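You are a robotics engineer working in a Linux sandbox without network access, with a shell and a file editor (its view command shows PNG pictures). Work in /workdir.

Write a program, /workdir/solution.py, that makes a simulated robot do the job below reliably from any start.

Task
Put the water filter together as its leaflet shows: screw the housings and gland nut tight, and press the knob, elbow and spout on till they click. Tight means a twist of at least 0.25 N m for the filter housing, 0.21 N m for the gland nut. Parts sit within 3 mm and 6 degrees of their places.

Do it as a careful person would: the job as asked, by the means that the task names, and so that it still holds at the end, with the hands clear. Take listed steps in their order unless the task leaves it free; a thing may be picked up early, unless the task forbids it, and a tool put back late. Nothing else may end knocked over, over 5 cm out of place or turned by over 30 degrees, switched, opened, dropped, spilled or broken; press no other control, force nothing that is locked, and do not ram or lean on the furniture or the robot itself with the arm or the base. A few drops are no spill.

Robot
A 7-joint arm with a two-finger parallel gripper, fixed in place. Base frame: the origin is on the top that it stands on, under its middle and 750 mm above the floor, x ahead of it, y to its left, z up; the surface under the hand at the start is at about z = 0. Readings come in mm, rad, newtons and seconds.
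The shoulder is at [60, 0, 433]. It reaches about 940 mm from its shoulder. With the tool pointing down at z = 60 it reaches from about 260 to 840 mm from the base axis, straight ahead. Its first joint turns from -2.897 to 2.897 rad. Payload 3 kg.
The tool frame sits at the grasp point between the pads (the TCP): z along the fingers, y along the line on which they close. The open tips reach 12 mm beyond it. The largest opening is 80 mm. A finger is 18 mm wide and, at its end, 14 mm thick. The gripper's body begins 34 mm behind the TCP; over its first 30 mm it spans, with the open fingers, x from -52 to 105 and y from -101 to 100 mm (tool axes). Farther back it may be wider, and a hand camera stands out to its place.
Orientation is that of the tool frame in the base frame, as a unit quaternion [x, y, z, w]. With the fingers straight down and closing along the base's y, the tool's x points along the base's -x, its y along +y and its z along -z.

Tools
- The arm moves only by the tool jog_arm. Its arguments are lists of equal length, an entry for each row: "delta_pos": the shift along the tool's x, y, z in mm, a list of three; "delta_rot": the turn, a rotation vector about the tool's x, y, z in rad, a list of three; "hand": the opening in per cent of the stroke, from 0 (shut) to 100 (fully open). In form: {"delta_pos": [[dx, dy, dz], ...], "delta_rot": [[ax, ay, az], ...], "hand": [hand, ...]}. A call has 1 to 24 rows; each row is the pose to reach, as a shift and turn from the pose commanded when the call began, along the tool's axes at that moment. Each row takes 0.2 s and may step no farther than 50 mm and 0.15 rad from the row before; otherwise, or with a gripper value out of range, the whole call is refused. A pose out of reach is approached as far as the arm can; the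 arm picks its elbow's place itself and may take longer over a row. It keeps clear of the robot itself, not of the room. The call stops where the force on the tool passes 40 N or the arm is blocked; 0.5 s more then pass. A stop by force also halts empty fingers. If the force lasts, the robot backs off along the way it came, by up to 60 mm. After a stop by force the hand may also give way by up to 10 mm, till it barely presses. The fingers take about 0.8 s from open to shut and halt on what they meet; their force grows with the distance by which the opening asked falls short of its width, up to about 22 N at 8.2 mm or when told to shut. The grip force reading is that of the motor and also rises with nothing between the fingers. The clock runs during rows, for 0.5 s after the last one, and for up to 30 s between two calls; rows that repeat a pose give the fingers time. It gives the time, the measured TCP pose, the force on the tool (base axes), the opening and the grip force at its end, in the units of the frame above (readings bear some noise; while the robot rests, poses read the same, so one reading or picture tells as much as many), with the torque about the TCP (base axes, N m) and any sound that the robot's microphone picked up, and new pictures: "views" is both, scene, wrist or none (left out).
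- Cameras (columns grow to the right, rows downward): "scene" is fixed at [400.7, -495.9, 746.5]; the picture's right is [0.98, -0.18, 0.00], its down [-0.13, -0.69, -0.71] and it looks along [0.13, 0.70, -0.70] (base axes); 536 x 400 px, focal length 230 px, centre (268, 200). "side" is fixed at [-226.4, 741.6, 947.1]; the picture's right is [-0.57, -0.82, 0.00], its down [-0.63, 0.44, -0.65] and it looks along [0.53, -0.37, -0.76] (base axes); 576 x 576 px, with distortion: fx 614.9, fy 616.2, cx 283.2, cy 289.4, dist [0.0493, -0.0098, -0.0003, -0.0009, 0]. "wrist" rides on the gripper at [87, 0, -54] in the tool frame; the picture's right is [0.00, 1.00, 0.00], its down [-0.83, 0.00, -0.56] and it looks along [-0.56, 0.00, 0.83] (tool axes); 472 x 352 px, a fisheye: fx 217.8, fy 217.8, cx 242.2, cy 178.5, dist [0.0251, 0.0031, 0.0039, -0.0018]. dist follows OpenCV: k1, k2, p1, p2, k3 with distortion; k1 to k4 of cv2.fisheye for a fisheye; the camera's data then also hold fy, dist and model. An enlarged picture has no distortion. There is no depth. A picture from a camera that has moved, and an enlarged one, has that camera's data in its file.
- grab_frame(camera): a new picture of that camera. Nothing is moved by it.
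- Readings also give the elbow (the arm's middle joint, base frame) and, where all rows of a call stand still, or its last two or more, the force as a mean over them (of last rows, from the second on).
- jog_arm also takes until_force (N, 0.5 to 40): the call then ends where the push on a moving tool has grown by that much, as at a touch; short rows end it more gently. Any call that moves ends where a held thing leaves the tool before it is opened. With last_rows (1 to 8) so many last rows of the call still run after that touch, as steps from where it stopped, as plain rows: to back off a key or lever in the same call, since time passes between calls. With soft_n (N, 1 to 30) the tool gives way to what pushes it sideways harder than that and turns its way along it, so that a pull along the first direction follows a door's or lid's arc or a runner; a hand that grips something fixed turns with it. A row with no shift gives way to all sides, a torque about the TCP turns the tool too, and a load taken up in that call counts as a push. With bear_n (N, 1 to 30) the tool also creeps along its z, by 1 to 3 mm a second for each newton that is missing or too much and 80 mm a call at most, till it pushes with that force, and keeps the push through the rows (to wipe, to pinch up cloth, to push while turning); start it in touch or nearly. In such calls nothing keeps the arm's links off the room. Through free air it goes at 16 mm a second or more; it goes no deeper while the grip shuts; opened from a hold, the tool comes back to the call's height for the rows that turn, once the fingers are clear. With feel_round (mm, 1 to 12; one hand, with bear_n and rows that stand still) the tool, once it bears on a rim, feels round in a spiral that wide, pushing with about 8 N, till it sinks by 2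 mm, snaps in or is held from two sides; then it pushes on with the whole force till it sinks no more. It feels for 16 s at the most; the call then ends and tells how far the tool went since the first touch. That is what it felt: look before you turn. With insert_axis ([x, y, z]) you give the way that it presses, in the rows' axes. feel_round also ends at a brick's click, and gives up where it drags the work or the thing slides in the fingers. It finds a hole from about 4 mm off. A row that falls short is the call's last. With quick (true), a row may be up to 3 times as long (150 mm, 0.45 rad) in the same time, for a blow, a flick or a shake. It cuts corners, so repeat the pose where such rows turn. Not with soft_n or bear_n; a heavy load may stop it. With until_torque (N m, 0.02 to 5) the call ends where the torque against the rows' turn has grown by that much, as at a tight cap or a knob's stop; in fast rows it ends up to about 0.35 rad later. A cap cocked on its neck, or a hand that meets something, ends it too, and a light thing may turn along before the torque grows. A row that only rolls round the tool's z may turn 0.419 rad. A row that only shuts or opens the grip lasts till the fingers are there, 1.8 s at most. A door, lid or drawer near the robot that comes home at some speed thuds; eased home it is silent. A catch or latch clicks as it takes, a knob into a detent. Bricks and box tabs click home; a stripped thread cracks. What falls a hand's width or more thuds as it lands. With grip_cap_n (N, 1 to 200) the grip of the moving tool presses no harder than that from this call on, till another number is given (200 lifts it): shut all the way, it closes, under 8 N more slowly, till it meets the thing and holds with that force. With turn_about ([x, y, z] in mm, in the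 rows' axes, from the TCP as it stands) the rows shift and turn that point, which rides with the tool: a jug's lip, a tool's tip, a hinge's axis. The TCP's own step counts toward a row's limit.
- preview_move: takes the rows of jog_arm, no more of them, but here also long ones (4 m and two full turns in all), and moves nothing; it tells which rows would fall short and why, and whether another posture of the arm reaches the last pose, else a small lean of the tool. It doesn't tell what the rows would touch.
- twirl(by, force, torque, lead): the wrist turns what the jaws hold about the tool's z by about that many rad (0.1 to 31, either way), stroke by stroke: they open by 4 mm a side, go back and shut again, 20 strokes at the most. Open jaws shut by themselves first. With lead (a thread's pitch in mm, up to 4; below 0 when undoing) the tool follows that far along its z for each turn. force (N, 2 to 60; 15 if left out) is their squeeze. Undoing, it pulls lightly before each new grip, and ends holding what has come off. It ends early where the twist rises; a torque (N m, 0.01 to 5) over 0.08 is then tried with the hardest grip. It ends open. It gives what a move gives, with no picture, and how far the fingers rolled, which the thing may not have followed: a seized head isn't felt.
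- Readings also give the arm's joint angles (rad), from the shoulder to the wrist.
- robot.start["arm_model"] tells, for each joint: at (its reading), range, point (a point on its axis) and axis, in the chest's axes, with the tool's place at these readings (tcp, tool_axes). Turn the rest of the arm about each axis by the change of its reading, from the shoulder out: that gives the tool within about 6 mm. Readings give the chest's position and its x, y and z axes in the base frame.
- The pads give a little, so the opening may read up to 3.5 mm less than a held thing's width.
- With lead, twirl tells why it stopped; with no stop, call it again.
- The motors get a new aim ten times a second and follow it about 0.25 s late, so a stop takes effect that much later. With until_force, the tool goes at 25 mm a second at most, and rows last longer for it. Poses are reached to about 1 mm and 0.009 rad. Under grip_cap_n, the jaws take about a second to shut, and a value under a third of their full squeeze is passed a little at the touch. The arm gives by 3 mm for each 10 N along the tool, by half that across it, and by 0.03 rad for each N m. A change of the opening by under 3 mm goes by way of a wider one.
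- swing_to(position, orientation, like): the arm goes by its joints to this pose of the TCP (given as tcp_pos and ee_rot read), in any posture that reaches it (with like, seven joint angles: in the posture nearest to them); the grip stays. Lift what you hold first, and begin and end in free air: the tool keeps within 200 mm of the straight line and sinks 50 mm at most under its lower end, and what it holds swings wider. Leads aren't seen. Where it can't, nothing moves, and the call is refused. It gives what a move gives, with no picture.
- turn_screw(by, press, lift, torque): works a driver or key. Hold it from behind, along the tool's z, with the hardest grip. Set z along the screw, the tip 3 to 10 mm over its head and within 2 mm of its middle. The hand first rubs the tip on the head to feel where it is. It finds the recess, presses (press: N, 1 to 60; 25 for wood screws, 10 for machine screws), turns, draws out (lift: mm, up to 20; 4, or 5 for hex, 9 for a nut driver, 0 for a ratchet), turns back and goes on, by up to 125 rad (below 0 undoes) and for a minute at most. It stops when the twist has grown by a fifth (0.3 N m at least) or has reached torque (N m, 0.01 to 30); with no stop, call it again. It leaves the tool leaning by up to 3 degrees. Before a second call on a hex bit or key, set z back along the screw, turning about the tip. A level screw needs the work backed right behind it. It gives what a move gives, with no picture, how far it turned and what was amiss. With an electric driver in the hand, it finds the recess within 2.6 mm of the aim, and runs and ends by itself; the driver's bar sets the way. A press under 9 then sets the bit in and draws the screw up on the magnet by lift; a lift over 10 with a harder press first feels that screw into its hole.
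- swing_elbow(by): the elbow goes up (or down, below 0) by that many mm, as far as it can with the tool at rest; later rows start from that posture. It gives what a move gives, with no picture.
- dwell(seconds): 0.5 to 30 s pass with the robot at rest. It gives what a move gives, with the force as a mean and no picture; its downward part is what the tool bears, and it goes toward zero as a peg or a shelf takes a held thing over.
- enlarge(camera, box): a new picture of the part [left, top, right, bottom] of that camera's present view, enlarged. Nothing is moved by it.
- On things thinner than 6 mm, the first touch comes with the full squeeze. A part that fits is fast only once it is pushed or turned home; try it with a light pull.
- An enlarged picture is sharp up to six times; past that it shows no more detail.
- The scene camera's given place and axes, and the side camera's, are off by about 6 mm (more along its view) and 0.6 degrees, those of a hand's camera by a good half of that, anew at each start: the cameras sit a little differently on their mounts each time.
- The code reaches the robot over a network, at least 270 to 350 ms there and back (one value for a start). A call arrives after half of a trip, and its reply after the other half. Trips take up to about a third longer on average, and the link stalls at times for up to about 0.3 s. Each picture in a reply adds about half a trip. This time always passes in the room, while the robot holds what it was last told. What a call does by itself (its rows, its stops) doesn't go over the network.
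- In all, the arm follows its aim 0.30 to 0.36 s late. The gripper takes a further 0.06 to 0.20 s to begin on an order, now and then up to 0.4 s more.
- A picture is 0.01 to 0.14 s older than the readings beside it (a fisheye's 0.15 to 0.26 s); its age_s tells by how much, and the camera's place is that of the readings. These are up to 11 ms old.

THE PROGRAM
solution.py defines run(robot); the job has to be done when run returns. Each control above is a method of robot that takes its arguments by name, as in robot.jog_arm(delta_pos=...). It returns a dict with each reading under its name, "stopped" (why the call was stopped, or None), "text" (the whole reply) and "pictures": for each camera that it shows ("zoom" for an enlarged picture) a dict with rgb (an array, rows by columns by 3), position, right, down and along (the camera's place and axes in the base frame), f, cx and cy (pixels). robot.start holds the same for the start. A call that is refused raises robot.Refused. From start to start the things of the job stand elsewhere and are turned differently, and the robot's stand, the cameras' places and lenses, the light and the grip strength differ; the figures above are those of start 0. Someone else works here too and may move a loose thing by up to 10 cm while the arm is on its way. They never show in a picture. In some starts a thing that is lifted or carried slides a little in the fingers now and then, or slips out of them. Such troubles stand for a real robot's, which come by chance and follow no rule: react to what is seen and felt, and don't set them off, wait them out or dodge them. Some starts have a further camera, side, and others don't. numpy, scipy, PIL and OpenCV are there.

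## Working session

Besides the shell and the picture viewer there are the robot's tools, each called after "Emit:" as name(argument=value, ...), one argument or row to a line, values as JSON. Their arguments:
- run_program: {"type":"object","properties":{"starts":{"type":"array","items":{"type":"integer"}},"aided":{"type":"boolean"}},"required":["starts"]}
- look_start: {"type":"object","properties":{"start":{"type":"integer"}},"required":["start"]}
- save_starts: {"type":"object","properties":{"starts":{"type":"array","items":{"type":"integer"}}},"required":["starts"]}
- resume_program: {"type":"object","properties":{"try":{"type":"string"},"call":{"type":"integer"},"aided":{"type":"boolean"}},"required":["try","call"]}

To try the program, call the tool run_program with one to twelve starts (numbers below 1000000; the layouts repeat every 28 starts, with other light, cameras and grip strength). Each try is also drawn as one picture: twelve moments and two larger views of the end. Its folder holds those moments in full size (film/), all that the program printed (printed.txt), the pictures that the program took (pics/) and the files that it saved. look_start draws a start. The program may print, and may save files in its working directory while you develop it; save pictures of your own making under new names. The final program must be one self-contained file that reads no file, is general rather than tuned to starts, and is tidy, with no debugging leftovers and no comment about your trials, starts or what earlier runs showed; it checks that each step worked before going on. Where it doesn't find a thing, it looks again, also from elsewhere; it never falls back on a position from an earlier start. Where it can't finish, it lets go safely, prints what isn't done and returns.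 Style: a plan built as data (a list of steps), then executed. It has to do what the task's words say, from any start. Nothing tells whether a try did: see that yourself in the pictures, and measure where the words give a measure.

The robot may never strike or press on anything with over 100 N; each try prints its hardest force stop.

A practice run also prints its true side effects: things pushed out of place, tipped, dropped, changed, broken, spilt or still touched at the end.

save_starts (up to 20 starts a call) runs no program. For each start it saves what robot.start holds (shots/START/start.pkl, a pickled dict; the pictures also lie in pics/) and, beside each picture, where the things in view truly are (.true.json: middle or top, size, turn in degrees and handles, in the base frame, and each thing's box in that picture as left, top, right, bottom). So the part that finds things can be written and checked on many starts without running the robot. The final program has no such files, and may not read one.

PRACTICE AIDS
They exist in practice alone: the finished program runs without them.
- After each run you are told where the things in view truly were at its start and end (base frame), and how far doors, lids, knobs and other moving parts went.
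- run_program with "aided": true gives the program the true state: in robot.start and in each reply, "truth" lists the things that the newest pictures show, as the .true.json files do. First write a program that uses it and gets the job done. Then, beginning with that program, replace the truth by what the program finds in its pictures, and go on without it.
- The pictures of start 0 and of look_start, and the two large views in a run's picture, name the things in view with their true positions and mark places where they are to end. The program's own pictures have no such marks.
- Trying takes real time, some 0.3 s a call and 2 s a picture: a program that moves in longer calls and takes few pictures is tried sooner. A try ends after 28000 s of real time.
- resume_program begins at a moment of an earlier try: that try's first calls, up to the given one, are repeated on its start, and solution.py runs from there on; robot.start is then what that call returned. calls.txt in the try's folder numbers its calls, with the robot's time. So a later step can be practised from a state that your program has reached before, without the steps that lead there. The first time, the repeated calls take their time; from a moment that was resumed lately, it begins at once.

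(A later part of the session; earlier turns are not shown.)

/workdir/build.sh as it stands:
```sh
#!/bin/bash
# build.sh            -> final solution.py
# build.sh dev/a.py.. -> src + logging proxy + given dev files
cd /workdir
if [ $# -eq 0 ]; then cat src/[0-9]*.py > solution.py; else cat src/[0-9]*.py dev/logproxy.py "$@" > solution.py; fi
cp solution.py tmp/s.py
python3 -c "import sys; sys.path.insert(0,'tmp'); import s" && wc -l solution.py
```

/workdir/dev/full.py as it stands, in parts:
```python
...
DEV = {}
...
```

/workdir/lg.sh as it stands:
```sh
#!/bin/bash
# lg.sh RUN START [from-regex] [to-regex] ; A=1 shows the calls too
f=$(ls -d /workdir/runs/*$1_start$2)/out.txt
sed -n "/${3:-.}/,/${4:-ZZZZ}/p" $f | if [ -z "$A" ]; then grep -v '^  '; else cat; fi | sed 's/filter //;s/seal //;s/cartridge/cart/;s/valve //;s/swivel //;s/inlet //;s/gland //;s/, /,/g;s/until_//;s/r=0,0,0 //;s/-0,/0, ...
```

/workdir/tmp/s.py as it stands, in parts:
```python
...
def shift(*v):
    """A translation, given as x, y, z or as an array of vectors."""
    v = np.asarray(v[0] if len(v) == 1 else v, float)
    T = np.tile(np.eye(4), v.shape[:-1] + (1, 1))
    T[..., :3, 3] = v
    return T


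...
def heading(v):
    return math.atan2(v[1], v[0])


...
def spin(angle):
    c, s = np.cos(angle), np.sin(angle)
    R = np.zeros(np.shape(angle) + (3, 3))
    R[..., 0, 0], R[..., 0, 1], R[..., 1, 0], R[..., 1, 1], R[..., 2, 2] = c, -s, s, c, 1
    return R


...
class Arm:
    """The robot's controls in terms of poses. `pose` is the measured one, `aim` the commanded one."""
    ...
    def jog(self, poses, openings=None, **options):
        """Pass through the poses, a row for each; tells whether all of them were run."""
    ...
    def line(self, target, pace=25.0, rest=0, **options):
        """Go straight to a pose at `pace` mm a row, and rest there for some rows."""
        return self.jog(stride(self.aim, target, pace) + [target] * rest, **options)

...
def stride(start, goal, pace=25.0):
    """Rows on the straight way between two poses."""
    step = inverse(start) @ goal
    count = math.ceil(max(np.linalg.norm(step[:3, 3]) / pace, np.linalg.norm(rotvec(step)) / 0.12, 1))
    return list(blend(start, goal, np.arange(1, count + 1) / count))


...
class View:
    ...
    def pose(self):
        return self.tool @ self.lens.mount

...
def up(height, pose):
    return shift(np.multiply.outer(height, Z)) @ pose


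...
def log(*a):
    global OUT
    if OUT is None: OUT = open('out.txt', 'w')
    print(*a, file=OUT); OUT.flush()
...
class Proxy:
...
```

Emit:
resume_program(
  try="032_start3",
  call=86,
  aided=true,
)

```text
start 3: the program ran to its end; ended at 273 s after 52 calls; force stops 0; side effects: wf elbow is still touched; picture: runs/037_start3/film.png
truly, at the start (base frame, mm): seal ring middle [172.0, -164.0, 20.0], turned 179.0 degrees; white cartridge middle [766.0, -27.0, 43.0], turned -68.0 degrees; seal ring middle [93.0, -162.0, 20.0], turned 179.0 degrees; black cartridge middle [655.0, -395.0, 43.0], turned 33.0 degrees; seal ring middle [13.0, -160.0, 20.0], turned 179.0 degrees; orange cartridge middle [508.0, -110.0, 43.0], turned -32.0 degrees; valve spindle middle [288.0, -326.0, 22.0], turned 160.0 degrees; filter housing middle [700.0, -117.0, 60.0], turned 79.0 degrees; filter housing middle [643.0, -282.0, 60.0], turned 78.0 degrees; filter housing middle [743.0, -303.0, 60.0], turned -56.0 degrees; gland nut middle [386.0, -315.0, 7.0], turned 32.0 degrees; valve knob middle [-66.0, -212.0, 10.0], turned -65.0 degrees; swivel spout middle [47.0, -326.0, 86.0], turned 89.0 degrees; inlet elbow middle [185.0, -325.0, 18.0], turned 163.0 degrees; filter parts board middle [91.0, -245.0, 22.0], turned 179.0 degrees; water filter leaflet middle [363.0, -530.0, 133.0], turned -178.0 degrees
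truly, at the end (base frame, mm): seal ring middle [172.0, -164.0, 20.0], turned 179.0 degrees; white cartridge middle [766.0, -27.0, 43.0], turned -68.0 degrees; seal ring middle [92.0, -162.0, 20.0], turned 179.0 degrees; black cartridge middle [655.0, -395.0, 43.0], turned 33.0 degrees; seal ring middle [12.0, -160.0, 20.0], turned 179.0 degrees; orange cartridge middle [508.0, -110.0, 43.0], turned -32.0 degrees; valve spindle middle [288.0, -326.0, 22.0], turned 160.0 degrees; filter housing middle [700.0, -117.0, 60.0], turned 79.0 degrees; filter housing middle [643.0, -282.0, 60.0], turned 78.0 degrees; filter housing middle [743.0, -303.0, 60.0], turned -56.0 degrees; gland nut middle [386.0, -315.0, 7.0], turned 32.0 degrees; valve knob middle [-66.0, -212.0, 10.0], turned -65.0 degrees; swivel spout middle [47.0, -326.0, 86.0], turned 89.0 degrees; inlet elbow middle [166.0, -336.0, 42.0], turned -133.0 degrees; filter parts board middle [90.0, -244.0, 22.0], turned 179.0 degrees; filter base middle [410.0, -215.0, 32.0], turned -180.0 degrees
```

```bash
cd /workdir; W=430 ./lg.sh 037 3 | grep -v FINAL | sed 's/\.0,/,/g;s/\.0\]/]/g'
```

```text
PECK 4 (-2.4,0) [-2.1  0.2 20.1] [-2.3  0.1 11.2] [-0.6 -0.4  0.2] [([169,-336,41],2),([91,-245,22],0)]
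PECK 4 (-1.6,0) [-1.9  0.1 20.3] [-1.8  0.  11.2] [-0.2 -0.4 -0.4] [([169,-335,41],2),([91,-245,22],0)]
PECK 4 (-0.8,0) [-0.5 -0.2 20.5] [ 0.1  0.8 11.5] [-0.1 -0.7  0.3] [([167,-335,42],2),([91,-245,22],0)]
PECK 4 (0,0) [-0.2  0.4 20.5] [ 0.3  0.3 11.2] [0.2 0.4 0.3] [([167,-334,42],2),([91,-245,22],0)]
PECK 4 (0.8,0) [ 0.5  0.2 19.8] [ 1.2 -0.1 11.8] [ 0.2 -0.3 -0.4] [([167,-333,42],2),([91,-245,22],0)]
PECK 4 (1.6,0) [ 1.5 -0.1 20.5] [ 1.5 -0.1 11.3] [ 0.6  0.5 -1.1] [([167,-333,42],2),([91,-245,22],0)]
PECK 4 (2.4,0) [ 2.2  0.5 20.6] [ 2.5  0.1 15.8] [ 0.6 -0.9  0.3] [([166,-333,46],2),([90,-244,22],0)]
PECK 4 (0,-2.4) [ 0.1 -2.3 20.4] [ 0.2 -2.1 11.1] [ 1.  -0.3  0.1] [([169,-333,41],2),([90,-244,22],0)]
PECK 4 (0,-1.6) [ 0.8 -1.1 20.3] [ 0.4 -2.1 11.7] [-0.3  0.2  0.2] [([169,-333,42],2),([90,-244,22],0)]
PECK 4 (0,-0.8) [ 0.7 -0.9 20.3] [-0.8 -0.8 11.3] [-0.5  0.5 -0.5] [([169,-334,42],2),([90,-244,22],0)]
PECK 4 (0,0.8) [ 0.1  1.5 20.4] [ 0.2  1.1 11.3] [0.1 0.  0.5] [([167,-335,42],2),([90,-244,22],0)]
PECK 4 (0,1.6) [ 0.   1.1 20. ] [ 0.7  1.7 11.2] [ 0.1  0.1 -0.2] [([166,-335,41],2),([90,-244,22],0)]
PECK 4 (0,2.4) [-0.1  2.8 20.6] [ 0.4  2.8 11.6] [ 0.7  0.6 -0.5] [([166,-336,42],2),([90,-244,22],0)]
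PECK 11 (-2.4,0) [-2.1  0.4 20.3] [-2.3  0.4 11.3] [-0.3 -0.2 -0.6] [([169,-336,42],2),([90,-244,22],0)]
PECK 11 (-1.6,0) [-1.1  0.1 20.5] [-0.8 -0.1 11.5] [-0.7  0.   0.5] [([168,-335,42],2),([90,-244,22],0)]
PECK 11 (-0.8,0) [-0.8  0.1 20.5] [-0.6 -0.1 11.2] [-0.1 -0.3  0.6] [([168,-335,42],2),([90,-244,22],0)]
PECK 11 (0,0) [ 0.6  0.6 20.6] [ 0.8  0.4 11.6] [-0.1  0.5 -0.7] [([167,-334,42],2),([90,-244,22],0)]
PECK 11 (0.8,0) [ 1.5  0.2 20.3] [ 1.2  0.2 11.9] [0.4 0.  0.1] [([167,-334,42],2),([90,-244,22],0)]
PECK 11 (1.6,0) [ 1.4 -0.  19.9] [ 2.3 -0.1 10.9] [ 0.3 -0.4 -0.6] [([166,-333,41],2),([90,-244,22],0)]
PECK 11 (2.4,0) [ 2.5 -0.1 20.2] [ 2.5  0.2 11.4] [0.1 0.  0.5] [([166,-333,42],2),([90,-244,22],0)]
PECK 11 (0,-2.4) [ 0.5 -2.5 20.8] [ 0.6 -2.2 11.5] [-0.7 -0.4 -0.6] [([169,-332,42],2),([90,-244,22],0)]
PECK 11 (0,-1.6) [ 0.1 -2.2 19.7] [ 0.6 -1.3 11.6] [-0.8  0.   0.2] [([168,-333,42],2),([90,-244,22],0)]
PECK 11 (0,-0.8) [-0.1 -1.1 20.4] [ 0.6 -0.6 11.2] [0.7 0.1 0.4] [([168,-334,42],2),([90,-244,22],0)]
PECK 11 (0,0.8) [ 0.7  0.6 20. ] [-0.5  0.6 11.1] [ 0.2 -0.1  0. ] [([168,-335,42],2),([90,-244,22],0)]
PECK 11 (0,1.6) [-0.1  1.8 20.4] [ 0.   1.6 11.1] [ 0.3 -0.4  0.2] [([166,-335,42],2),([90,-244,22],0)]
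PECK 11 (0,2.4) [ 0.3  2.5 19.9] [ 0.3  2.5 11.4] [ 0.6 -0.5  0. ] [([166,-336,42],2),([90,-244,22],0)]
```

```bash
cd /workdir; cat > dev/y1.py <<'E'
def run(robot):
    DEV['r'] = r = Proxy(robot); arm = Arm(r); arm.opening = 0.0
    tool = arm.pose.copy(); tool[:3, 3] = (162.7, -329.7, 44)
    level = spin(heading(tool[:3, 1]) - math.pi / 2)
    def tr(): return [(t['centre'], t['tilt']) for t in r.truth if 'elbow' in t['name'] or 'board' in t['name']]
    for b in (-6, -4, -2, 0, 2, 4, 6):
        row = []
        for a in (-6, -4, -2, 0, 2, 4, 6):
            top = shift(level @ (a, b, 19)) @ tool
            arm.jog([up(top[2, 3] - arm.aim[2, 3], arm.aim)] * 2 + stride(up(top[2, 3] - arm.aim[2, 3], arm.aim), top, 6) + [top])
            arm.line(up(-14, top), 2.5, until_force=4)
            row.append(round(arm.pose[2, 3] - 44))
        log('MAP', b, row, tr())
E
./build.sh dev/full.py dev/y1.py
```

```text
1966 solution.py
```

Emit:
resume_program(
  try="032_start3",
  call=86,
  aided=true,
)

```text
start 3: the program ran to its end; ended at 370 s after 98 calls; force stops 0; side effects: wf elbow is still touched; picture: runs/038_start3/film.png
truly, at the start (base frame, mm): seal ring middle [172.0, -164.0, 20.0], turned 179.0 degrees; white cartridge middle [766.0, -27.0, 43.0], turned -68.0 degrees; seal ring middle [93.0, -162.0, 20.0], turned 179.0 degrees; black cartridge middle [655.0, -395.0, 43.0], turned 33.0 degrees; seal ring middle [13.0, -160.0, 20.0], turned 179.0 degrees; orange cartridge middle [508.0, -110.0, 43.0], turned -32.0 degrees; valve spindle middle [288.0, -326.0, 22.0], turned 160.0 degrees; filter housing middle [700.0, -117.0, 60.0], turned 79.0 degrees; filter housing middle [643.0, -282.0, 60.0], turned 78.0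 degrees; filter housing middle [743.0, -303.0, 60.0], turned -56.0 degrees; gland nut middle [386.0, -315.0, 7.0], turned 32.0 degrees; valve knob middle [-66.0, -212.0, 10.0], turned -65.0 degrees; swivel spout middle [47.0, -326.0, 86.0], turned 89.0 degrees; inlet elbow middle [185.0, -325.0, 18.0], turned 163.0 degrees; filter parts board middle [91.0, -245.0, 22.0], turned 179.0 degrees; water filter leaflet middle [363.0, -530.0, 133.0], turned -178.0 degrees
truly, at the end (base frame, mm): seal ring middle [172.0, -163.0, 20.0], turned 179.0 degrees; white cartridge middle [766.0, -27.0, 43.0], turned -68.0 degrees; seal ring middle [92.0, -161.0, 20.0], turned 179.0 degrees; black cartridge middle [655.0, -395.0, 43.0], turned 33.0 degrees; seal ring middle [12.0, -159.0, 20.0], turned 179.0 degrees; orange cartridge middle [508.0, -110.0, 43.0], turned -32.0 degrees; valve spindle middle [288.0, -326.0, 22.0], turned 160.0 degrees; filter housing middle [700.0, -117.0, 60.0], turned 79.0 degrees; filter housing middle [643.0, -282.0, 60.0], turned 78.0 degrees; filter housing middle [743.0, -303.0, 60.0], turned -56.0 degrees; gland nut middle [386.0, -315.0, 7.0], turned 32.0 degrees; valve knob middle [-66.0, -212.0, 10.0], turned -65.0 degrees; swivel spout middle [46.0, -325.0, 86.0], turned 89.0 degrees; inlet elbow middle [158.0, -335.0, 47.0], turned -133.0 degrees; filter parts board middle [90.0, -244.0, 22.0], turned 179.0 degrees; water filter leaflet middle [363.0, -530.0, 133.0], turned -178.0 degrees
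```

```bash
cd /workdir; W=430 ./lg.sh 038 3 | grep -v FINAL | sed 's/\.0,/,/g;s/\.0\]/]/g'
```

```text
MAP -6 [5,5,6,5,5,16,16] [([168,-326,47],2),([91,-245,22],0)]
MAP -4 [5,4,4,5,5,16,16] [([166,-328,47],2),([91,-244,22],0)]
MAP -2 [5,5,5,6,16,16,16] [([164,-329,47],2),([91,-244,22],0)]
MAP 0 [5,5,4,4,16,16,16] [([163,-330,47],2),([90,-244,22],0)]
MAP 2 [5,5,5,5,16,16,16] [([161,-332,47],1),([90,-244,22],0)]
MAP 4 [5,5,5,5,5,16,16] [([160,-333,47],1),([90,-244,22],0)]
MAP 6 [4,5,5,5,5,5,16] [([158,-335,47],2),([90,-244,22],0)]
```

```bash
cd /workdir && wc -l src/* && cat build.sh && ls runs | tail -5 && cat src/10_geometry.py src/20_kinematics.py
```

```text
  176 src/10_geometry.py
  140 src/20_kinematics.py
   71 src/25_outline.py
  171 src/30_parts.py
   68 src/40_arm.py
  207 src/45_vision.py
  110 src/47_room.py
  163 src/50_planner.py
  187 src/60_scout.py
  140 src/70_grips.py
  333 src/80_fitter.py
   81 src/90_plan.py
 1847 total
#!/bin/bash
# build.sh            -> final solution.py
# build.sh dev/a.py.. -> src + logging proxy + given dev files
cd /workdir
if [ $# -eq 0 ]; then cat src/[0-9]*.py > solution.py; else cat src/[0-9]*.py dev/logproxy.py "$@" > solution.py; fi
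cp solution.py tmp/s.py
python3 -c "import sys; sys.path.insert(0,'tmp'); import s" && wc -l solution.py
034_start3
035_start3
036_start3
037_start3
038_start3
"""Assemble the water filter as its leaflet shows.

Lengths are in mm and angles in rad. Poses are 4x4 matrices in the robot's base frame.
The hand camera finds the filter base, is calibrated on it, and then finds every part by
fitting the part's outline to the picture. Grips and arm postures are chosen against a
model of the room, and each part is checked by feel and by sight once it is on.
"""
import heapq
import math
from dataclasses import dataclass, field, replace

import cv2
import numpy as np
from scipy.spatial.transform import Rotation

X, Y, Z = np.eye(3)
DEG = math.pi / 180


class Trouble(Exception):
    """An action did not work; the step may be tried again."""


# ---------------------------------------------------------------- poses and solids

def unit(v):
    v = np.asarray(v, float)
    return v / (np.linalg.norm(v, axis=-1, keepdims=True) + 1e-12)


def shift(*v):
    """A translation, given as x, y, z or as an array of vectors."""
    v = np.asarray(v[0] if len(v) == 1 else v, float)
    T = np.tile(np.eye(4), v.shape[:-1] + (1, 1))
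    T[..., :3, 3] = v
    return T


def turn(axis, angle=1.0):
    """A rotation about an axis; either may be an array of them."""
    v = np.asarray(axis, float) * np.asarray(angle, float)[..., None]
    T = shift(np.zeros(v.shape))
    T[..., :3, :3] = Rotation.from_rotvec(v.reshape(-1, 3)).as_matrix().reshape(v.shape + (3,))
    return T


def inverse(T):
    out = shift(-np.einsum("...ji,...j->...i", T[..., :3, :3], T[..., :3, 3]))
    out[..., :3, :3] = np.swapaxes(T[..., :3, :3], -1, -2)
    return out


def apply(T, points):
    return np.asarray(points, float) @ np.swapaxes(T[..., :3, :3], -1, -2) + (
        T[..., None, :3, 3] if np.ndim(points) > 1 else T[..., :3, 3])


def rotvec(T):
    return Rotation.from_matrix(T[..., :3, :3]).as_rotvec()


def heading(v):
    return math.atan2(v[1], v[0])


def wrap(angle):
    return (angle + math.pi) % math.tau - math.pi


def between(u, v):
    return math.acos(np.clip(unit(u) @ unit(v), -1, 1))


def aligning(u, v):
    """The smallest rotation that takes direction u to direction v."""
    axis = np.cross(u, v)
    if np.linalg.norm(axis) < 1e-9:
        axis = np.cross(u, X if abs(unit(u)[0]) < 0.9 else Y)
    return turn(unit(axis), between(u, v))


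def about(point, rotation):
    return shift(point) @ rotation @ shift(-np.asarray(point, float))


def blend(A, B, shares):
    """Poses on the straight way from A to B."""
    shares = np.asarray(shares, float)
    T = A @ turn(rotvec(inverse(A) @ B), shares)
    T[..., :3, 3] = A[:3, 3] + shares[..., None] * (B[:3, 3] - A[:3, 3])
    return T


def apart(A, B, lever=100.0):
    """How far poses are from one another, a turn counting as at the end of a lever."""
    step = inverse(A) @ B
    return np.hypot(np.linalg.norm(step[..., :3, 3], axis=-1), lever * np.linalg.norm(rotvec(step), axis=-1))


@dataclass
class Solid:
    """A box, or a cylinder along its z, given by the pose of its middle and its half sizes."""
    pose: np.ndarray
    half: np.ndarray
    round: bool = False
    colour: str = None
    rims: bool = True
    bevel: float = 0.0

    def moved(self, T):
        return replace(self, pose=T @ self.pose)

    def distance(self, points):
        local = np.abs((points - self.pose[:3, 3]) @ self.pose[:3, :3])
        if self.round:
            a, b = np.hypot(local[..., 0], local[..., 1]) - self.half[0], local[..., 2] - self.half[2]
            return np.hypot(np.maximum(a, 0), np.maximum(b, 0)) + np.minimum(np.maximum(a, b), 0)
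        a, b, c = np.moveaxis(local - self.half, -1, 0)
        outside = np.sqrt(np.maximum(a, 0) ** 2 + np.maximum(b, 0) ** 2 + np.maximum(c, 0) ** 2)
        return outside + np.minimum(np.maximum(np.maximum(a, b), c), 0)

    def blocks(self, points, eye, shrink):
        p = (points - self.pose[:3, 3]) @ self.pose[:3, :3]
        d = (eye - points) @ self.pose[:3, :3] + 1e-9
        half = np.maximum(self.half - shrink - 0.3 * self.bevel, 1e-3)
        t0, t1 = (-half - p) / d, (half - p) / d
        enter, leave = np.minimum(t0, t1).max(-1), np.maximum(t0, t1).min(-1)
        if self.round:
            a, b = (d[..., :2] ** 2).sum(-1), (p[..., :2] * d[..., :2]).sum(-1)
            root = np.sqrt(np.maximum(b * b - a * ((p[..., :2] ** 2).sum(-1) - half[0] ** 2), 0))
            enter, leave = np.maximum(enter, (-b - root) / a), np.minimum(leave, (root - b) / a)
        return np.maximum(enter, 0) < np.minimum(leave, 1)


def box(x, y, z, colour=None, bevel=0.0):
    low, high = np.array([x, y, z], float).T
    return Solid(shift((low + high) / 2), (high - low) / 2, False, colour, bevel=bevel)


def rod(a, b, radius, colour=None, rims=True):
    a, b = np.array(a, float), np.array(b, float)
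    half = np.array([radius, radius, np.linalg.norm(b - a) / 2])
    return Solid(shift((a + b) / 2) @ aligning(Z, b - a), half, True, colour, rims)


def post(z0, z1, radius, colour=None, at=(0, 0)):
    return rod((*at, z0), (*at, z1), radius, colour)


def disc(z, radius, colour=None, at=(0, 0)):
    return post(z, z + 0.01, radius, colour, at)


def hidden(points, eye, solids, shrink=0.3):
    """Whether any of the solids stands between each point and the eye."""
    found = np.zeros(points.shape[:-1], bool)
    for solid in solids:
        if solid.half[2] > 0.1:
            found |= solid.blocks(points, eye, shrink)
    return found


def gaps(centres, radii, solids, enough=50.0):
    """The gaps (n, solids) between sets of spheres (n, k, 3) and the solids, counted up to `enough`."""
    found = np.full((len(centres), len(solids) + 1), enough)
    middle = centres.mean(1)
    spread = (np.linalg.norm(centres - middle[:, None], axis=-1) + radii).max(-1) + enough
    for k, solid in enumerate(solids):
        near = solid.distance(middle) < spread
        if near.any():
            found[near, k] = np.minimum((solid.distance(centres[near]) - radii).min(-1), enough)
    return found


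def clearance(centres, radii, solids):
    return gaps(centres, radii, solids).min(-1)

# ---------------------------------------------------------------- the robot's shape and joints

SHOULDER = np.array([60.0, 0.0, 433.0])
LINKS = [(0, 0, 0), (0, 0, -1), (0, 316, 1), (82.5, 0, 1), (-82.5, 384, -1), (0, 0, 1), (88, 0, 1)]
LOW = np.array([-2.862, -1.728, -2.862, 0.105, -2.862, -0.576, -3.648])
HIGH = np.array([2.862, 1.728, 2.862, 3.037, 2.862, 3.124, 2.077])
WRIST_TO_TCP = 207.0
STROKE = 80.0
DOWN = turn(Y, math.pi)
CAMERA = shift(87, 0, -53.6) @ turn(Y, -34.17 * DEG) @ turn(Z, math.pi / 2)

STAND = [box((-200, 146), (-136, 211), (70, 100)), post(0, 70, 95), post(100, 1300, 30, at=(-160, 168)),
         post(100, 200, 72, at=(60, 0)), box((-95, 60), (-70, 70), (100, 185)), post(200, 433, 60, at=(60, 0))]

KEEP_OFF = 25.0       # the room that the controller keeps between the hand and the robot's own column

ARM_BALLS = np.array([  # link, centre in the link's frame, radius
    (1, 0, -75, 0, 58), (1, 0, -30, 0, 60), (1, 0, -35, -70, 56),
    (2, 0, 0, 30, 60), (2, 0, 0, 75, 58), (2, 0, -65, 35, 56), (2, 0, -120, 0, 58), (2, 0, -170, 0, 58),
    (3, 0, 0, -60, 56), (3, 0, 0, -105, 58), (3, 82, 60, 0, 54), (3, 82, 20, 0, 55), (3, 40, 25, -35, 55),
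    (4, 0, 0, 20, 55), (4, 0, 0, 60, 54), (4, -82, 100, 0, 57), (4, -82, 60, 0, 55), (4, -40, 35, 25, 55),
    (5, 0, 30, 0, 50), (5, 0, 78, 0, 50), (5, 0, 0, -225, 57), (5, 0, 45, -180, 46), (5, 0, 72, -135, 35),
    (5, 0, 85, -95, 33), (5, 0, 92, -55, 35),
    (6, 0, 0, 5, 50), (6, 88, 35, 0, 46), (6, 88, 0, 0, 46), (6, 88, -22, 0, 45), (6, 45, 10, 5, 47)], float)
ARM_LINK = ARM_BALLS[:, 0].astype(int)

HAND_BALLS = np.array(
    [(0, y, -54, 20) for y in np.linspace(-81, 81, 9)]
    + [(0, y, z, 24) for y in np.linspace(-76, 78, 7) for z in (-72, -90)]
    + [(x, y, -40, 6) for y in np.linspace(-92, 92, 13) for x in (-14, 14)]
    + [(-41, y, z, 12) for y in (-4, 4) for z in (-58, -70)]
    + [(-50, y, z, 3) for y in (-13, 13) for z in (-49, -64, -79)]
    + [(93, 0, -66, 15), (42, 0, -89, 9), (57, 0, -83, 9), (72, 0, -76, 9)]
    + [(x, y, z, 2) for x, z in ((76, -62), (97, -51), (109, -70), (91, -81)) for y in (-11, 11)]
    + [(0, 0, -138, 46), (-14, -64, -131, 24), (14, -64, -131, 24), (0, 90, -115, 15)]
    + [(33 * math.cos(a), 33 * math.sin(a), -121, 12) for a in np.arange(8) * math.tau / 8], float)
FINGER_BALLS = np.array(
    [(x, y, z, 2) for x in (-7, 7) for y in (2, 12) for z in (-4, 9.7)] + [(0, 7, 3, 7), (0, 2, 9.7, 2), (0, 12, 9.7, 2)]
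    + [(x, 12.5, -15, 6.5) for x in (-4, 4)] + [(x, 18, -28, 7.5) for x in (-4, 4)], float)


def hand_balls(gap):
    """Spheres (x, y, z, radius) that fill the hand, in the tool frame, at this opening."""
    finger = FINGER_BALLS + (0, gap / 2, 0, 0)
    return np.concatenate([HAND_BALLS, finger, finger * (1, -1, 1, 1)])


def hand_solids(gap):
    """What of the hand can stand in its camera's way, in the tool frame."""
    finger = [box((-10, 10), (gap / 2, gap / 2 + 15), (-10, 12.5)), box((-12, 12), (gap / 2 + 3, gap / 2 + 26), (-36, -8))]
    return [box((-24, 24), (-102, 102), (-100, -33))] + finger + [solid.moved(turn(Z, math.pi)) for solid in finger]


def spin(angle):
    c, s = np.cos(angle), np.sin(angle)
    R = np.zeros(np.shape(angle) + (3, 3))
    R[..., 0, 0], R[..., 0, 1], R[..., 1, 0], R[..., 1, 1], R[..., 2, 2] = c, -s, s, c, 1
    return R


def link_frames(q):
    """Poses of the seven links and of the tool, for joint readings (..., 7)."""
    angles = np.asarray(q, float) * (1, 1, 1, -1, 1, -1, 1) + (0, 0, 0, 0, 0, math.pi, 0)
    T, frames = shift(SHOULDER), []
    for i, (a, d, quarter) in enumerate(LINKS):
        joint = shift(np.zeros(angles.shape[:-1] + (3,)) + (a, 0, d))
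        joint[..., :3, :3] = spin(angles[..., i])
        T = T @ LINK_TWIST[quarter] @ joint
        frames.append(T)
    return np.stack(frames + [T @ FLANGE], -3)


LINK_TWIST = {quarter: turn(X, quarter * math.pi / 2) for quarter in (-1, 0, 1)}
FLANGE = shift(0, 0, WRIST_TO_TCP) @ turn(Z, math.pi)


def postures(T, count=48):
    """All joint settings that reach the tool poses T (n, 4, 4), and the index of the pose for each."""
    q7 = np.linspace(LOW[6] + 0.06, HIGH[6] - 0.06, count) + np.zeros((len(T), 1))
    tip = LINK_TWIST[1][:3, :3]
    R7 = (T[:, :3, :3] * (-1, -1, 1))[:, None]
    R6 = R7 @ spin(-q7) @ tip.T
    wrist = T[:, None, :3, 3] - WRIST_TO_TCP * R7[..., 2] - 88 * R6[..., 0]
    back = np.einsum("...ji,...j->...i", R6, SHOULDER - wrist)
    upper, fore = math.hypot(316, 82.5), math.hypot(384, 82.5)
    cos4 = (upper ** 2 + fore ** 2 - (back ** 2).sum(-1)) / (2 * upper * fore)
    q4 = math.pi + math.atan2(82.5, 316) + math.atan2(82.5, 384) - np.arccos(np.clip(cos4, -1, 1))
    vx = 82.5 - 82.5 * np.cos(q4) + 316 * np.sin(q4)
    vy = -384 - 82.5 * np.sin(q4) - 316 * np.cos(q4)
    sin5 = back[..., 2] / vx
    solvable = (np.abs(cos4) < 1) & (np.abs(sin5) < 1)
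    index = np.nonzero(solvable)[0]
    R6, back, q4, q7, vx, vy, sin5 = (a[solvable] for a in (R6, back, q4, q7, vx, vy, sin5))
    found = []
    for q5 in (np.arcsin(sin5), wrap(math.pi - np.arcsin(sin5))):
        bend = np.arctan2(vy, vx * np.cos(q5)) - np.arctan2(back[:, 1], back[:, 0])
        R3 = R6 @ spin(-bend) @ tip.T @ spin(-q5) @ tip @ spin(q4) @ tip.T
        q1, q2 = np.arctan2(R3[:, 1, 2], R3[:, 0, 2]), np.arccos(np.clip(R3[:, 2, 2], -1, 1))
        q3, q6 = np.arctan2(R3[:, 2, 1], -R3[:, 2, 0]), wrap(math.pi - bend - 1.3) + 1.3
        found.append(np.stack([q1, q2, q3, q4, q5, q6, q7], -1))
        found.append(np.stack([wrap(q1 + math.pi), -q2, wrap(q3 + math.pi), q4, q5, q6, q7], -1))
    q, index = np.concatenate(found), np.tile(index, 4)
    allowed = (joint_room(q) > 0) & (np.abs(q[:, 2]) < 1.8)
    return q[allowed], index[allowed]


def joint_room(q):
    return np.minimum(q - LOW, HIGH - q).min(-1)


def follow(q, target):
    """The least change of the joints q (n, 7) that takes the tool to a nearby pose; NaN if none does."""
    q, lost = np.nan_to_num(q), np.isnan(q).any(-1)
    for _ in range(4):
        frames = link_frames(q)
        tool, axes = frames[:, 7], frames[:, :7, :3, 2] * np.array([1, 1, 1, -1, 1, -1, 1])[:, None]
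        J = np.concatenate([np.cross(axes, tool[:, None, :3, 3] - frames[:, :7, :3, 3]) / 300, axes], -1)
        twist = np.cross(tool[:, :3, :3], target[..., :3, :3], axis=-2).sum(-1) / 2
        error = np.concatenate([(target[..., :3, 3] - tool[:, :3, 3]) / 300, twist], -1)
        q += (J @ np.linalg.solve(np.swapaxes(J, 1, 2) @ J + 1e-4 * np.eye(6), error[..., None]))[..., 0]
    q[lost | (np.abs(error).max(-1) > 0.003)] = np.nan
    return q


def arm_gaps(q, solids, balls):
    """For joints q (n, 7): the arm's gaps to the solids, and the gap of arm and hand to the robot itself."""
    frames = link_frames(q)
    links = frames[:, ARM_LINK - 1]
    centres = np.einsum("nkij,kj->nki", links[..., :3, :3], ARM_BALLS[:, 1:4]) + links[..., :3, 3]
    radii = ARM_BALLS[:, 4]
    moving, near, far = ARM_LINK >= 3, ARM_LINK <= 2, ARM_LINK >= 5
    outer = np.concatenate([centres[:, far], apply(frames[:, 7], balls[:, :3])], 1)
    outer_radii = np.concatenate([radii[far], balls[:, 3]])
    own = np.minimum(clearance(centres[:, moving], radii[moving], STAND),
                     clearance(outer, outer_radii, STAND[2:]) - KEEP_OFF)
    for k in np.flatnonzero(near):
        apart = np.linalg.norm(outer - centres[:, k, None], axis=-1) - outer_radii - radii[k]
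        own = np.minimum(own, apart.min(-1))
    return gaps(centres[:, moving], radii[moving], solids), own
```

```bash
cd /workdir && cat src/80_fitter.py
```

```text
# ---------------------------------------------------------------- handling the parts

SLID, UNMOVED = (1e-3, 1e-3, 3, 1e-5, 1e-5, 1e-5), (0.1, 0.1, 0.1, 1e-5, 1e-5, 1e-5)
PECKS = sorted(((1.6 * (i + j % 2 / 2), 1.35 * j) for i in range(-5, 6) for j in range(-2, 3)),      # along the pads, and across
               key=lambda peck: math.hypot(*peck) + 0.45 * peck[1] ** 2)[:36]
FULL_SQUEEZE = 200
NEW_GRIP, AWKWARD = 10.0, 20.0      # what it costs to set a part down on the way, and from which cost on that is weighed
LAST_RESORT = 80.0                  # what it costs to put it aside without knowing how it will come to lie


@dataclass
class Thread:
    """A screw joint, and the holds and stroke angles with which it can be turned."""
    length: float
    pitch: float
    tight: float          # N m
    squeeze: float        # N
    holds: list
    spans: tuple


class Fitter:
    """Takes parts up and puts them on. `grip` is the tool's pose in the frame of the part that it holds."""

    def __init__(self, robot, parts):
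        self.arm, self.room = Arm(robot), Room(parts)
        self.scout = Scout(self.arm, self.room)
        self.held = self.grip = self.width = self.taken_at = None
        self.shunned = []     # postures from which the present step has gone wrong

    def toll(self, joints):
        """What it costs to bring the empty hand to a posture."""
        return 0.4 * travel(joints, self.arm.joints) + 6 * sum(travel(joints, other) < 0.7 for other in self.shunned)

    def goal(self, part, seat):
        carrier = getattr(self.room, seat.on)
        return Goal(up(seat.let_go, carrier.pose @ seat.pose @ part.kind.spins), seat)

    def on_the_table(self, part, rests):
        """The part in any of the resting poses, at the clearest places on the board or where parts have stood."""
        room = self.room
        spots = [spot for spot in room.spots if np.linalg.norm(spot - room.base.middle) < 350]
        spots = np.array(spots + list(apply(room.board.pose, BOARD_SPOTS)))
        space = gaps(spots[:, None] + 20 * Z, np.zeros(1), room.in_sight(part, room.board), 130).min(-1)
        merit = space - np.abs(np.linalg.norm(spots - SHOULDER * (1, 1, 0), axis=-1) - 450) / 4
        spots = spots[unlike(spots / 60, -merit + 1000 * (space < part.kind.size), 3)]
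        centred = shift(-apply(rests, part.kind.middle) * (1, 1, 0)) @ rests
        poses = (shift(spots)[:, None] @ centred).reshape(-1, 4, 4)
        free = clearance(apply(poses, part.kind.balls[:, :3]), part.kind.balls[:, 3], room.in_sight(part)) > -1
        return Goal(poses[free], ON_THE_TABLE)

    def upright(self, part):
        """Where the part can be stood upright."""
        if part.kind in STANDS:
            return Goal(self.room.board.pose @ STANDS[part.kind].pose @ headings(24), STANDS[part.kind])
        return self.on_the_table(part, headings(12))

    def lying(self, part):
        rests = part.kind.rests[part.kind.rests[:, 2, 2] < 0.5]
        return self.on_the_table(part, rests @ turn(Z, part.kind.symmetric * math.pi / 2))

    def aside(self, part):
        """Anywhere in the open, the way it lies now, by any hold."""
        lowest = (apply(part.pose, part.kind.balls[:, :3])[:, 2] - part.kind.balls[:, 3]).min()
        goal = self.on_the_table(part, headings(12) @ up(-lowest, part.pose))
        return replace(goal, extra=LAST_RESORT, holds=holds_as_it_lies(part, self.room.obstacles(part)))

    def prepare(self, part, seat):
        """How to take the part up, and where to: its seat, or first a place where it can be gripped better."""
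        goals, solids = [self.goal(part, seat)], self.room.obstacles(part)
        choices = [choose(part, goals[0], solids, self.toll, self.scout.rng)]
        for stage in [self.upright] * (1 + (part.kind in STANDS)) + [self.lying] * int(part.pose[2, 2] < 0.7):
            if any(choice and choice.cost < AWKWARD + NEW_GRIP * len(goals) for choice in choices):
                break
            rest = stage(part)
            onward = np.min([onward_costs(part, rest.poses, goal, solids) for goal in goals], axis=0)
            goals.append(replace(rest, extra=NEW_GRIP + onward))
            choices.append(choose(part, goals[-1], solids, self.toll, self.scout.rng))
        if not any(choice and choice.cost < LAST_RESORT + AWKWARD for choice in choices):
            choices.append(choose(part, self.aside(part), solids, self.toll, self.scout.rng))
        if not any(choices):
            part.score = 0.0
            raise Trouble(f"the hand cannot get at the {part.name}")
        return min(filter(None, choices), key=lambda choice: choice.cost)

    def take(self, part, seat):
        """Find the part, grip it and lift it; returns the choice that was made for it."""
        arm, scout = self.arm, self.scout
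        for _ in range(6):
            scout.find(part)
            choice = self.prepare(part, seat)
            part.pose, part.on, hold, pick = choice.pose, None, choice.hold, choice.carry.pick
            arm.fingers(hold.width + ROOM_TO_OPEN)
            scout.go(pick.joints[-1])
            arm.jog([arm.aim])
            views = [scout.look(part.middle, 100)]
            if not scout.blind_to(part, views[0]) and not scout.confirm(part, views):
                continue
            way = part.pose @ inverse(choice.pose) @ pick.poses
            if apart(way[0], pick.poses[0], 40) > 5:
                continue
            if arm.line(way[-1]) and self.reach(way[0]):
                views.append(scout.look(part.middle, 20 + part.kind.size))
                in_place = scout.blind_to(part, views[1]) or scout.confirm(part, views)
                if in_place and apart(part.pose @ hold.tool, way[0], 20) < 3 and self.close_on(part, hold):
                    if self.move(stride(arm.aim, way[1], 5), until_force=12) and self.move(stride(way[1], way[-1], 15)):
                        return choice
                    self.move(stride(arm.aim, way[0], 4), until_force=4)
            self.held, part.score = None, 0.0
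            self.shunned.append(pick.joints[-1])
            arm.fingers(hold.width + ROOM_TO_OPEN)
            arm.line(way[-1], 12)
        raise Trouble(f"the {part.name} could not be gripped")

    def reach(self, tool):
        """Bring the open fingers down round a part; it will do if their tips touch just short of the pose."""
        arm = self.arm
        return arm.line(tool, 5, until_force=5) or (apart(arm.pose, tool) < 3 and arm.line(up(0.6, arm.pose)))

    def close_on(self, part, hold):
        """Shut the fingers, which centre the part between them; tells whether they hold it."""
        self.arm.jog([self.arm.aim], [0], grip_cap_n=FULL_SQUEEZE)
        if not -4.5 < self.arm.gap - hold.width < 2:
            return False
        off = inverse(self.arm.pose) @ part.pose @ hold.tool
        self.grip = hold.tool @ inverse(shift(off[:3, 3] * (1, 0, 1)) @ turn(Y, rotvec(off)[1]))
        self.held, self.width, self.taken_at = part, hold.width, self.arm.pose
        return True

    def move(self, rows, **options):
        """Jog with a part in the fingers; tells whether all rows were run."""
        arm, part = self.arm, self.held
        done = arm.jog(rows, **options)
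        part.pose = arm.pose @ inverse(self.grip)
        if "left the tool" in arm.stopped or arm.gap < self.width - 5:
            part.pose, part.score, self.held = up(-part.pose[2, 3], part.pose), 0.0, None
            raise Trouble(f"the {part.name} slipped out of the fingers")
        return done

    def plan_carry(self, goal):
        """A carry from the present posture to the goal; None if there is none."""
        arm, solids = self.arm, self.room.obstacles(self.held)
        here, balls = Station(0, arm.pose[None], arm.joints[None], 0.0), loaded_hand(self.held.kind, self.grip, self.width)
        places = workable(goal.poses @ self.grip, goal.rise, solids, self.width, goal.extra)
        ends = np.reshape([place.joints[-1] for place in places], (-1, 7))
        tries = unlike(ends, travel(ends, arm.joints) + [place.cost for place in places], 10)
        return next(filter(None, (carrying([here], places[k], solids, balls, self.scout.rng) for k in tries)), None)

    def bring(self, goal, carry):
        """Bring the held part over one of the goal's poses, and return that pose."""
        for _ in range(2):
            carry = carry or self.plan_carry(goal)
            if carry and self.move(stride(self.arm.aim, carry.rows[0]) + list(carry.rows[1:])):
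                return goal.poses[carry.place.index]
            carry = None
        raise Trouble(f"the {self.held.name} could not be carried to its place")

    def notice_slide(self, view):
        """See whether the held part has slid between the fingers, along any way that was down since it was taken up."""
        part, tool, others = self.held, self.arm.pose, self.room.in_sight(self.held)

        def merit(pose):
            return score(part.kind, pose, [view], others, ignore=tool[:3, 1])

        unmoved = max(merit(part.pose), merit(fit(part.kind, part.pose, [view], others, UNMOVED, 1.5)))
        once_up = (tool @ inverse(self.taken_at))[:3, 2]
        ways = unit(np.linspace(Z, once_up, 1 + round(between(Z, once_up) / 0.4)))
        slid = max((fit(part.kind, shift(-depth * way) @ part.pose, [view], others, SLID, 3, aligning(Z, way))
                    for way in ways for depth in range(1, 22, 4)), key=merit)
        if merit(slid) > 1.33 * unmoved + 0.02 and apart(slid, part.pose) > 2:
            part.pose, self.grip = slid, inverse(slid) @ tool

    def sight(self, pose, seat):
        """From just above, see where the seat is and how the part sits in the fingers; returns the part's goal."""
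        arm, part = self.arm, self.held
        hover = up(seat.entry - seat.let_go + HOVER, pose @ self.grip)
        if not self.move(stride(arm.aim, hover, 12) + [hover], until_force=5):
            self.move([up(8, arm.aim)] * 2)
        view = self.scout.look(part.pose[:3, 3], 150)
        self.notice_slide(view)
        if seat.on:
            carrier = getattr(self.room, seat.on)
            pose = inverse(carrier.pose) @ pose
            self.room.locate(carrier, [view])
            pose = carrier.pose @ pose
        return pose

    def lower(self, pose, seat):
        """Lower the held part to a pose; where it stays on a rim, try again a little aside. Tells whether it is there."""
        arm, tool = self.arm, pose @ self.grip
        level = spin(heading(tool[:3, 1]) - math.pi / 2)
        self.move(stride(arm.aim, up(seat.entry - seat.let_go + 12, tool), 4))
        for aside in PECKS if seat.on else PECKS[:1]:
            end = shift(level @ (*aside, -1 if seat.let_go else -3)) @ tool
            if any(aside):
                clear = up(3.5, arm.aim)
                if not self.move([clear] * 2 + stride(clear, up(clear[2, 3] - end[2, 3], end), 4), until_force=7):
                    return False
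            for force, enough in ((4, 2.8), (8, seat.play)):
                self.move(stride(arm.aim, end, 2.5), until_force=force)
                height = arm.pose[2, 3] - tool[2, 3]
                if height < enough or self.clicked() or not seat.on:
                    return True
                if height > 9:
                    break
        return False

    def click(self):
        """Press the held part down till it clicks; tells whether it has."""
        for force in (6, 10, 16, None):
            self.move([self.arm.aim])
            if self.clicked() or not force:
                return self.clicked()
            self.move(stride(self.arm.aim, up(-2 - force / 3, self.arm.aim), 1), until_force=force)

    def clicked(self):
        latch = [sound for sound in self.arm.sounds if any(word in sound for word in ("snap", "click", "pop"))]
        return bool(latch) and "pop" not in latch[-1].split()[-1]

    def let_go(self, rise):
        self.arm.fingers(self.width + ROOM_TO_OPEN)
        self.held = None
        self.arm.line(up(rise, self.arm.aim), 12, rest=1)

    def set_down(self, goal, carry=None, clicks=False):
        """Carry the held part to the goal, put it on and let go."""
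        arm, part, seat = self.arm, self.held, goal.seat
        pose = self.bring(goal, carry)
        for _ in range(2):
            pose = self.sight(pose, seat)
            arm.sounds.clear()
            if self.lower(pose, seat) and (not clicks or self.click()):
                self.let_go(goal.rise)
                part.pose, part.score, part.on = pose, LIKELY, getattr(self.room, seat.on, None)
                return
            self.move(stride(arm.aim, up(seat.entry - seat.let_go + HOVER - part.pose[2, 3] + pose[2, 3], arm.aim), 4))
        raise Trouble(f"the {part.name} would not go on")

    def check(self, part, seat, height=0.0):
        """See that the part sits on its seat, or that much above it."""
        room, scout = self.room, self.scout
        part.on, view = None, scout.look(part.middle, 150)
        scout.locate(room.base, view)
        part.pose = place = up(height, room.base.pose @ seat.pose)

        def sits():
            ends = np.outer((0, 2), part.kind.middle)
            return np.linalg.norm(apply(part.pose, ends) - apply(place, ends), axis=-1).max() < 3

        if not (scout.confirm(part, [view]) and sits() or scout.inspect(part) and sits()):
            raise Trouble(f"the {part.name} does not sit as it should")
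        part.pose, part.score, part.on = place, 1.0, room.base

    def deliver(self, part, seat, clicks=False):
        """Bring a part to its seat, setting it down for a new grip on the way where that is needed."""
        for _ in range(6):
            choice = self.take(part, seat)
            self.set_down(choice.goal, choice.carry, clicks and choice.goal.seat is seat)
            if choice.goal.seat is seat:
                return
        raise Trouble(f"no grip on the {part.name} suits its seat")

    def put_on(self, part, seat):
        self.deliver(part, seat)
        self.check(part, seat)

    def press_on(self, part, seat):
        self.deliver(part, seat, clicks=True)
        self.scout.locate(self.room.base, self.scout.look(part.middle, 150))
        if not self.clicked():
            raise Trouble(f"the {part.name} came loose again")

    def screw_on(self, part, seat, thread):
        """Put a part on its thread unless it is there, and turn it tight."""
        if part.on is not self.room.base:
            self.deliver(part, seat)
            self.check(part, seat, thread.length)
        self.tighten(part, seat, thread)

    def tighten(self, part, seat, thread):
        """Turn a part clockwise, stroke by stroke, till it is tight."""
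        arm, place = self.arm, self.room.base.pose @ seat.pose
        strokes = choose_strokes(thread, place, self.room.obstacles(part), self.toll)
        if not strokes:
            raise Trouble(f"there is no room to turn the {part.name}")
        hold, station, span = strokes
        opening, height, twists = hold.width + 9, part.pose[2, 3] - place[2, 3], []
        arm.fingers(opening)
        self.scout.go(station.joints[-1])
        self.shunned.append(station.joints[-1])
        if not self.reach(up(height, station.poses[6])):
            raise Trouble(f"the fingers met something beside the {part.name}")
        while not is_tight(twists, thread):
            if height < -1.5 * thread.pitch:
                raise Trouble(f"the {part.name} does not get tight")
            begin = up(max(height, 0), station.poses[6])
            rows = [arm.aim] + stride(arm.aim, begin) + [begin] * 3
            arm.jog(rows, [opening] * (len(rows) - 1) + [0], grip_cap_n=thread.squeeze)
            if abs(arm.gap - hold.width) > 5:
                raise Trouble(f"the fingers have lost the {part.name}")
            height -= self.stroke(begin, place[:3, 3], span, thread, twists) * thread.pitch / math.tau
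            part.pose = up(max(height, 0), place)
        if height > 1.2 * thread.pitch:
            raise Trouble(f"the {part.name} sticks on its thread")
        part.pose = place
        arm.fingers(opening)
        arm.line(up(LIFT, arm.aim), 12, rest=1)
        self.scout.locate(self.room.base, self.scout.look(part.middle, 150))

    def stroke(self, begin, axis, span, thread, twists):
        """Turn on from a pose; where the twist rises, in small steps with a reading after each. Returns the angle."""
        arm, angle, wary = self.arm, 0.0, 2 * (max(twists[-2:], default=0) > 0.15)
        while angle < span - 0.02 and not is_tight(twists, thread):
            end = min(angle + 0.05, span) if wary else span
            angles = np.linspace(angle, end, math.ceil((end - angle) / 0.075) + 1)[1:]
            rows = up(-0.6 - angles * thread.pitch / math.tau, about(axis, turn(Z, -angles)) @ begin)
            if wary:
                arm.jog([rows[-1]] * 2)
            done = wary or arm.jog(rows, until_torque=thread.tight + 0.1)
            if not done and "torque" not in arm.stopped:
                return angle + 0.1
            angle = end if done else max(-rotvec(arm.aim @ inverse(begin))[2], angle)
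            twists.append(arm.moment[2])
            wary = 3 if not done or twists[-1] > 0.15 else max(wary - 1, 0)
        return angle


def is_tight(twists, thread):
    """Whether the twist is far over the mark, or has been over it time and again while the fingers slip."""
    shares = np.array(twists[-12:]) / thread.tight
    return (shares[-1:] > 2.4).any() or (shares[-2:] > 1.8).sum() == 2 or (shares > 1.2).sum() >= 6
```

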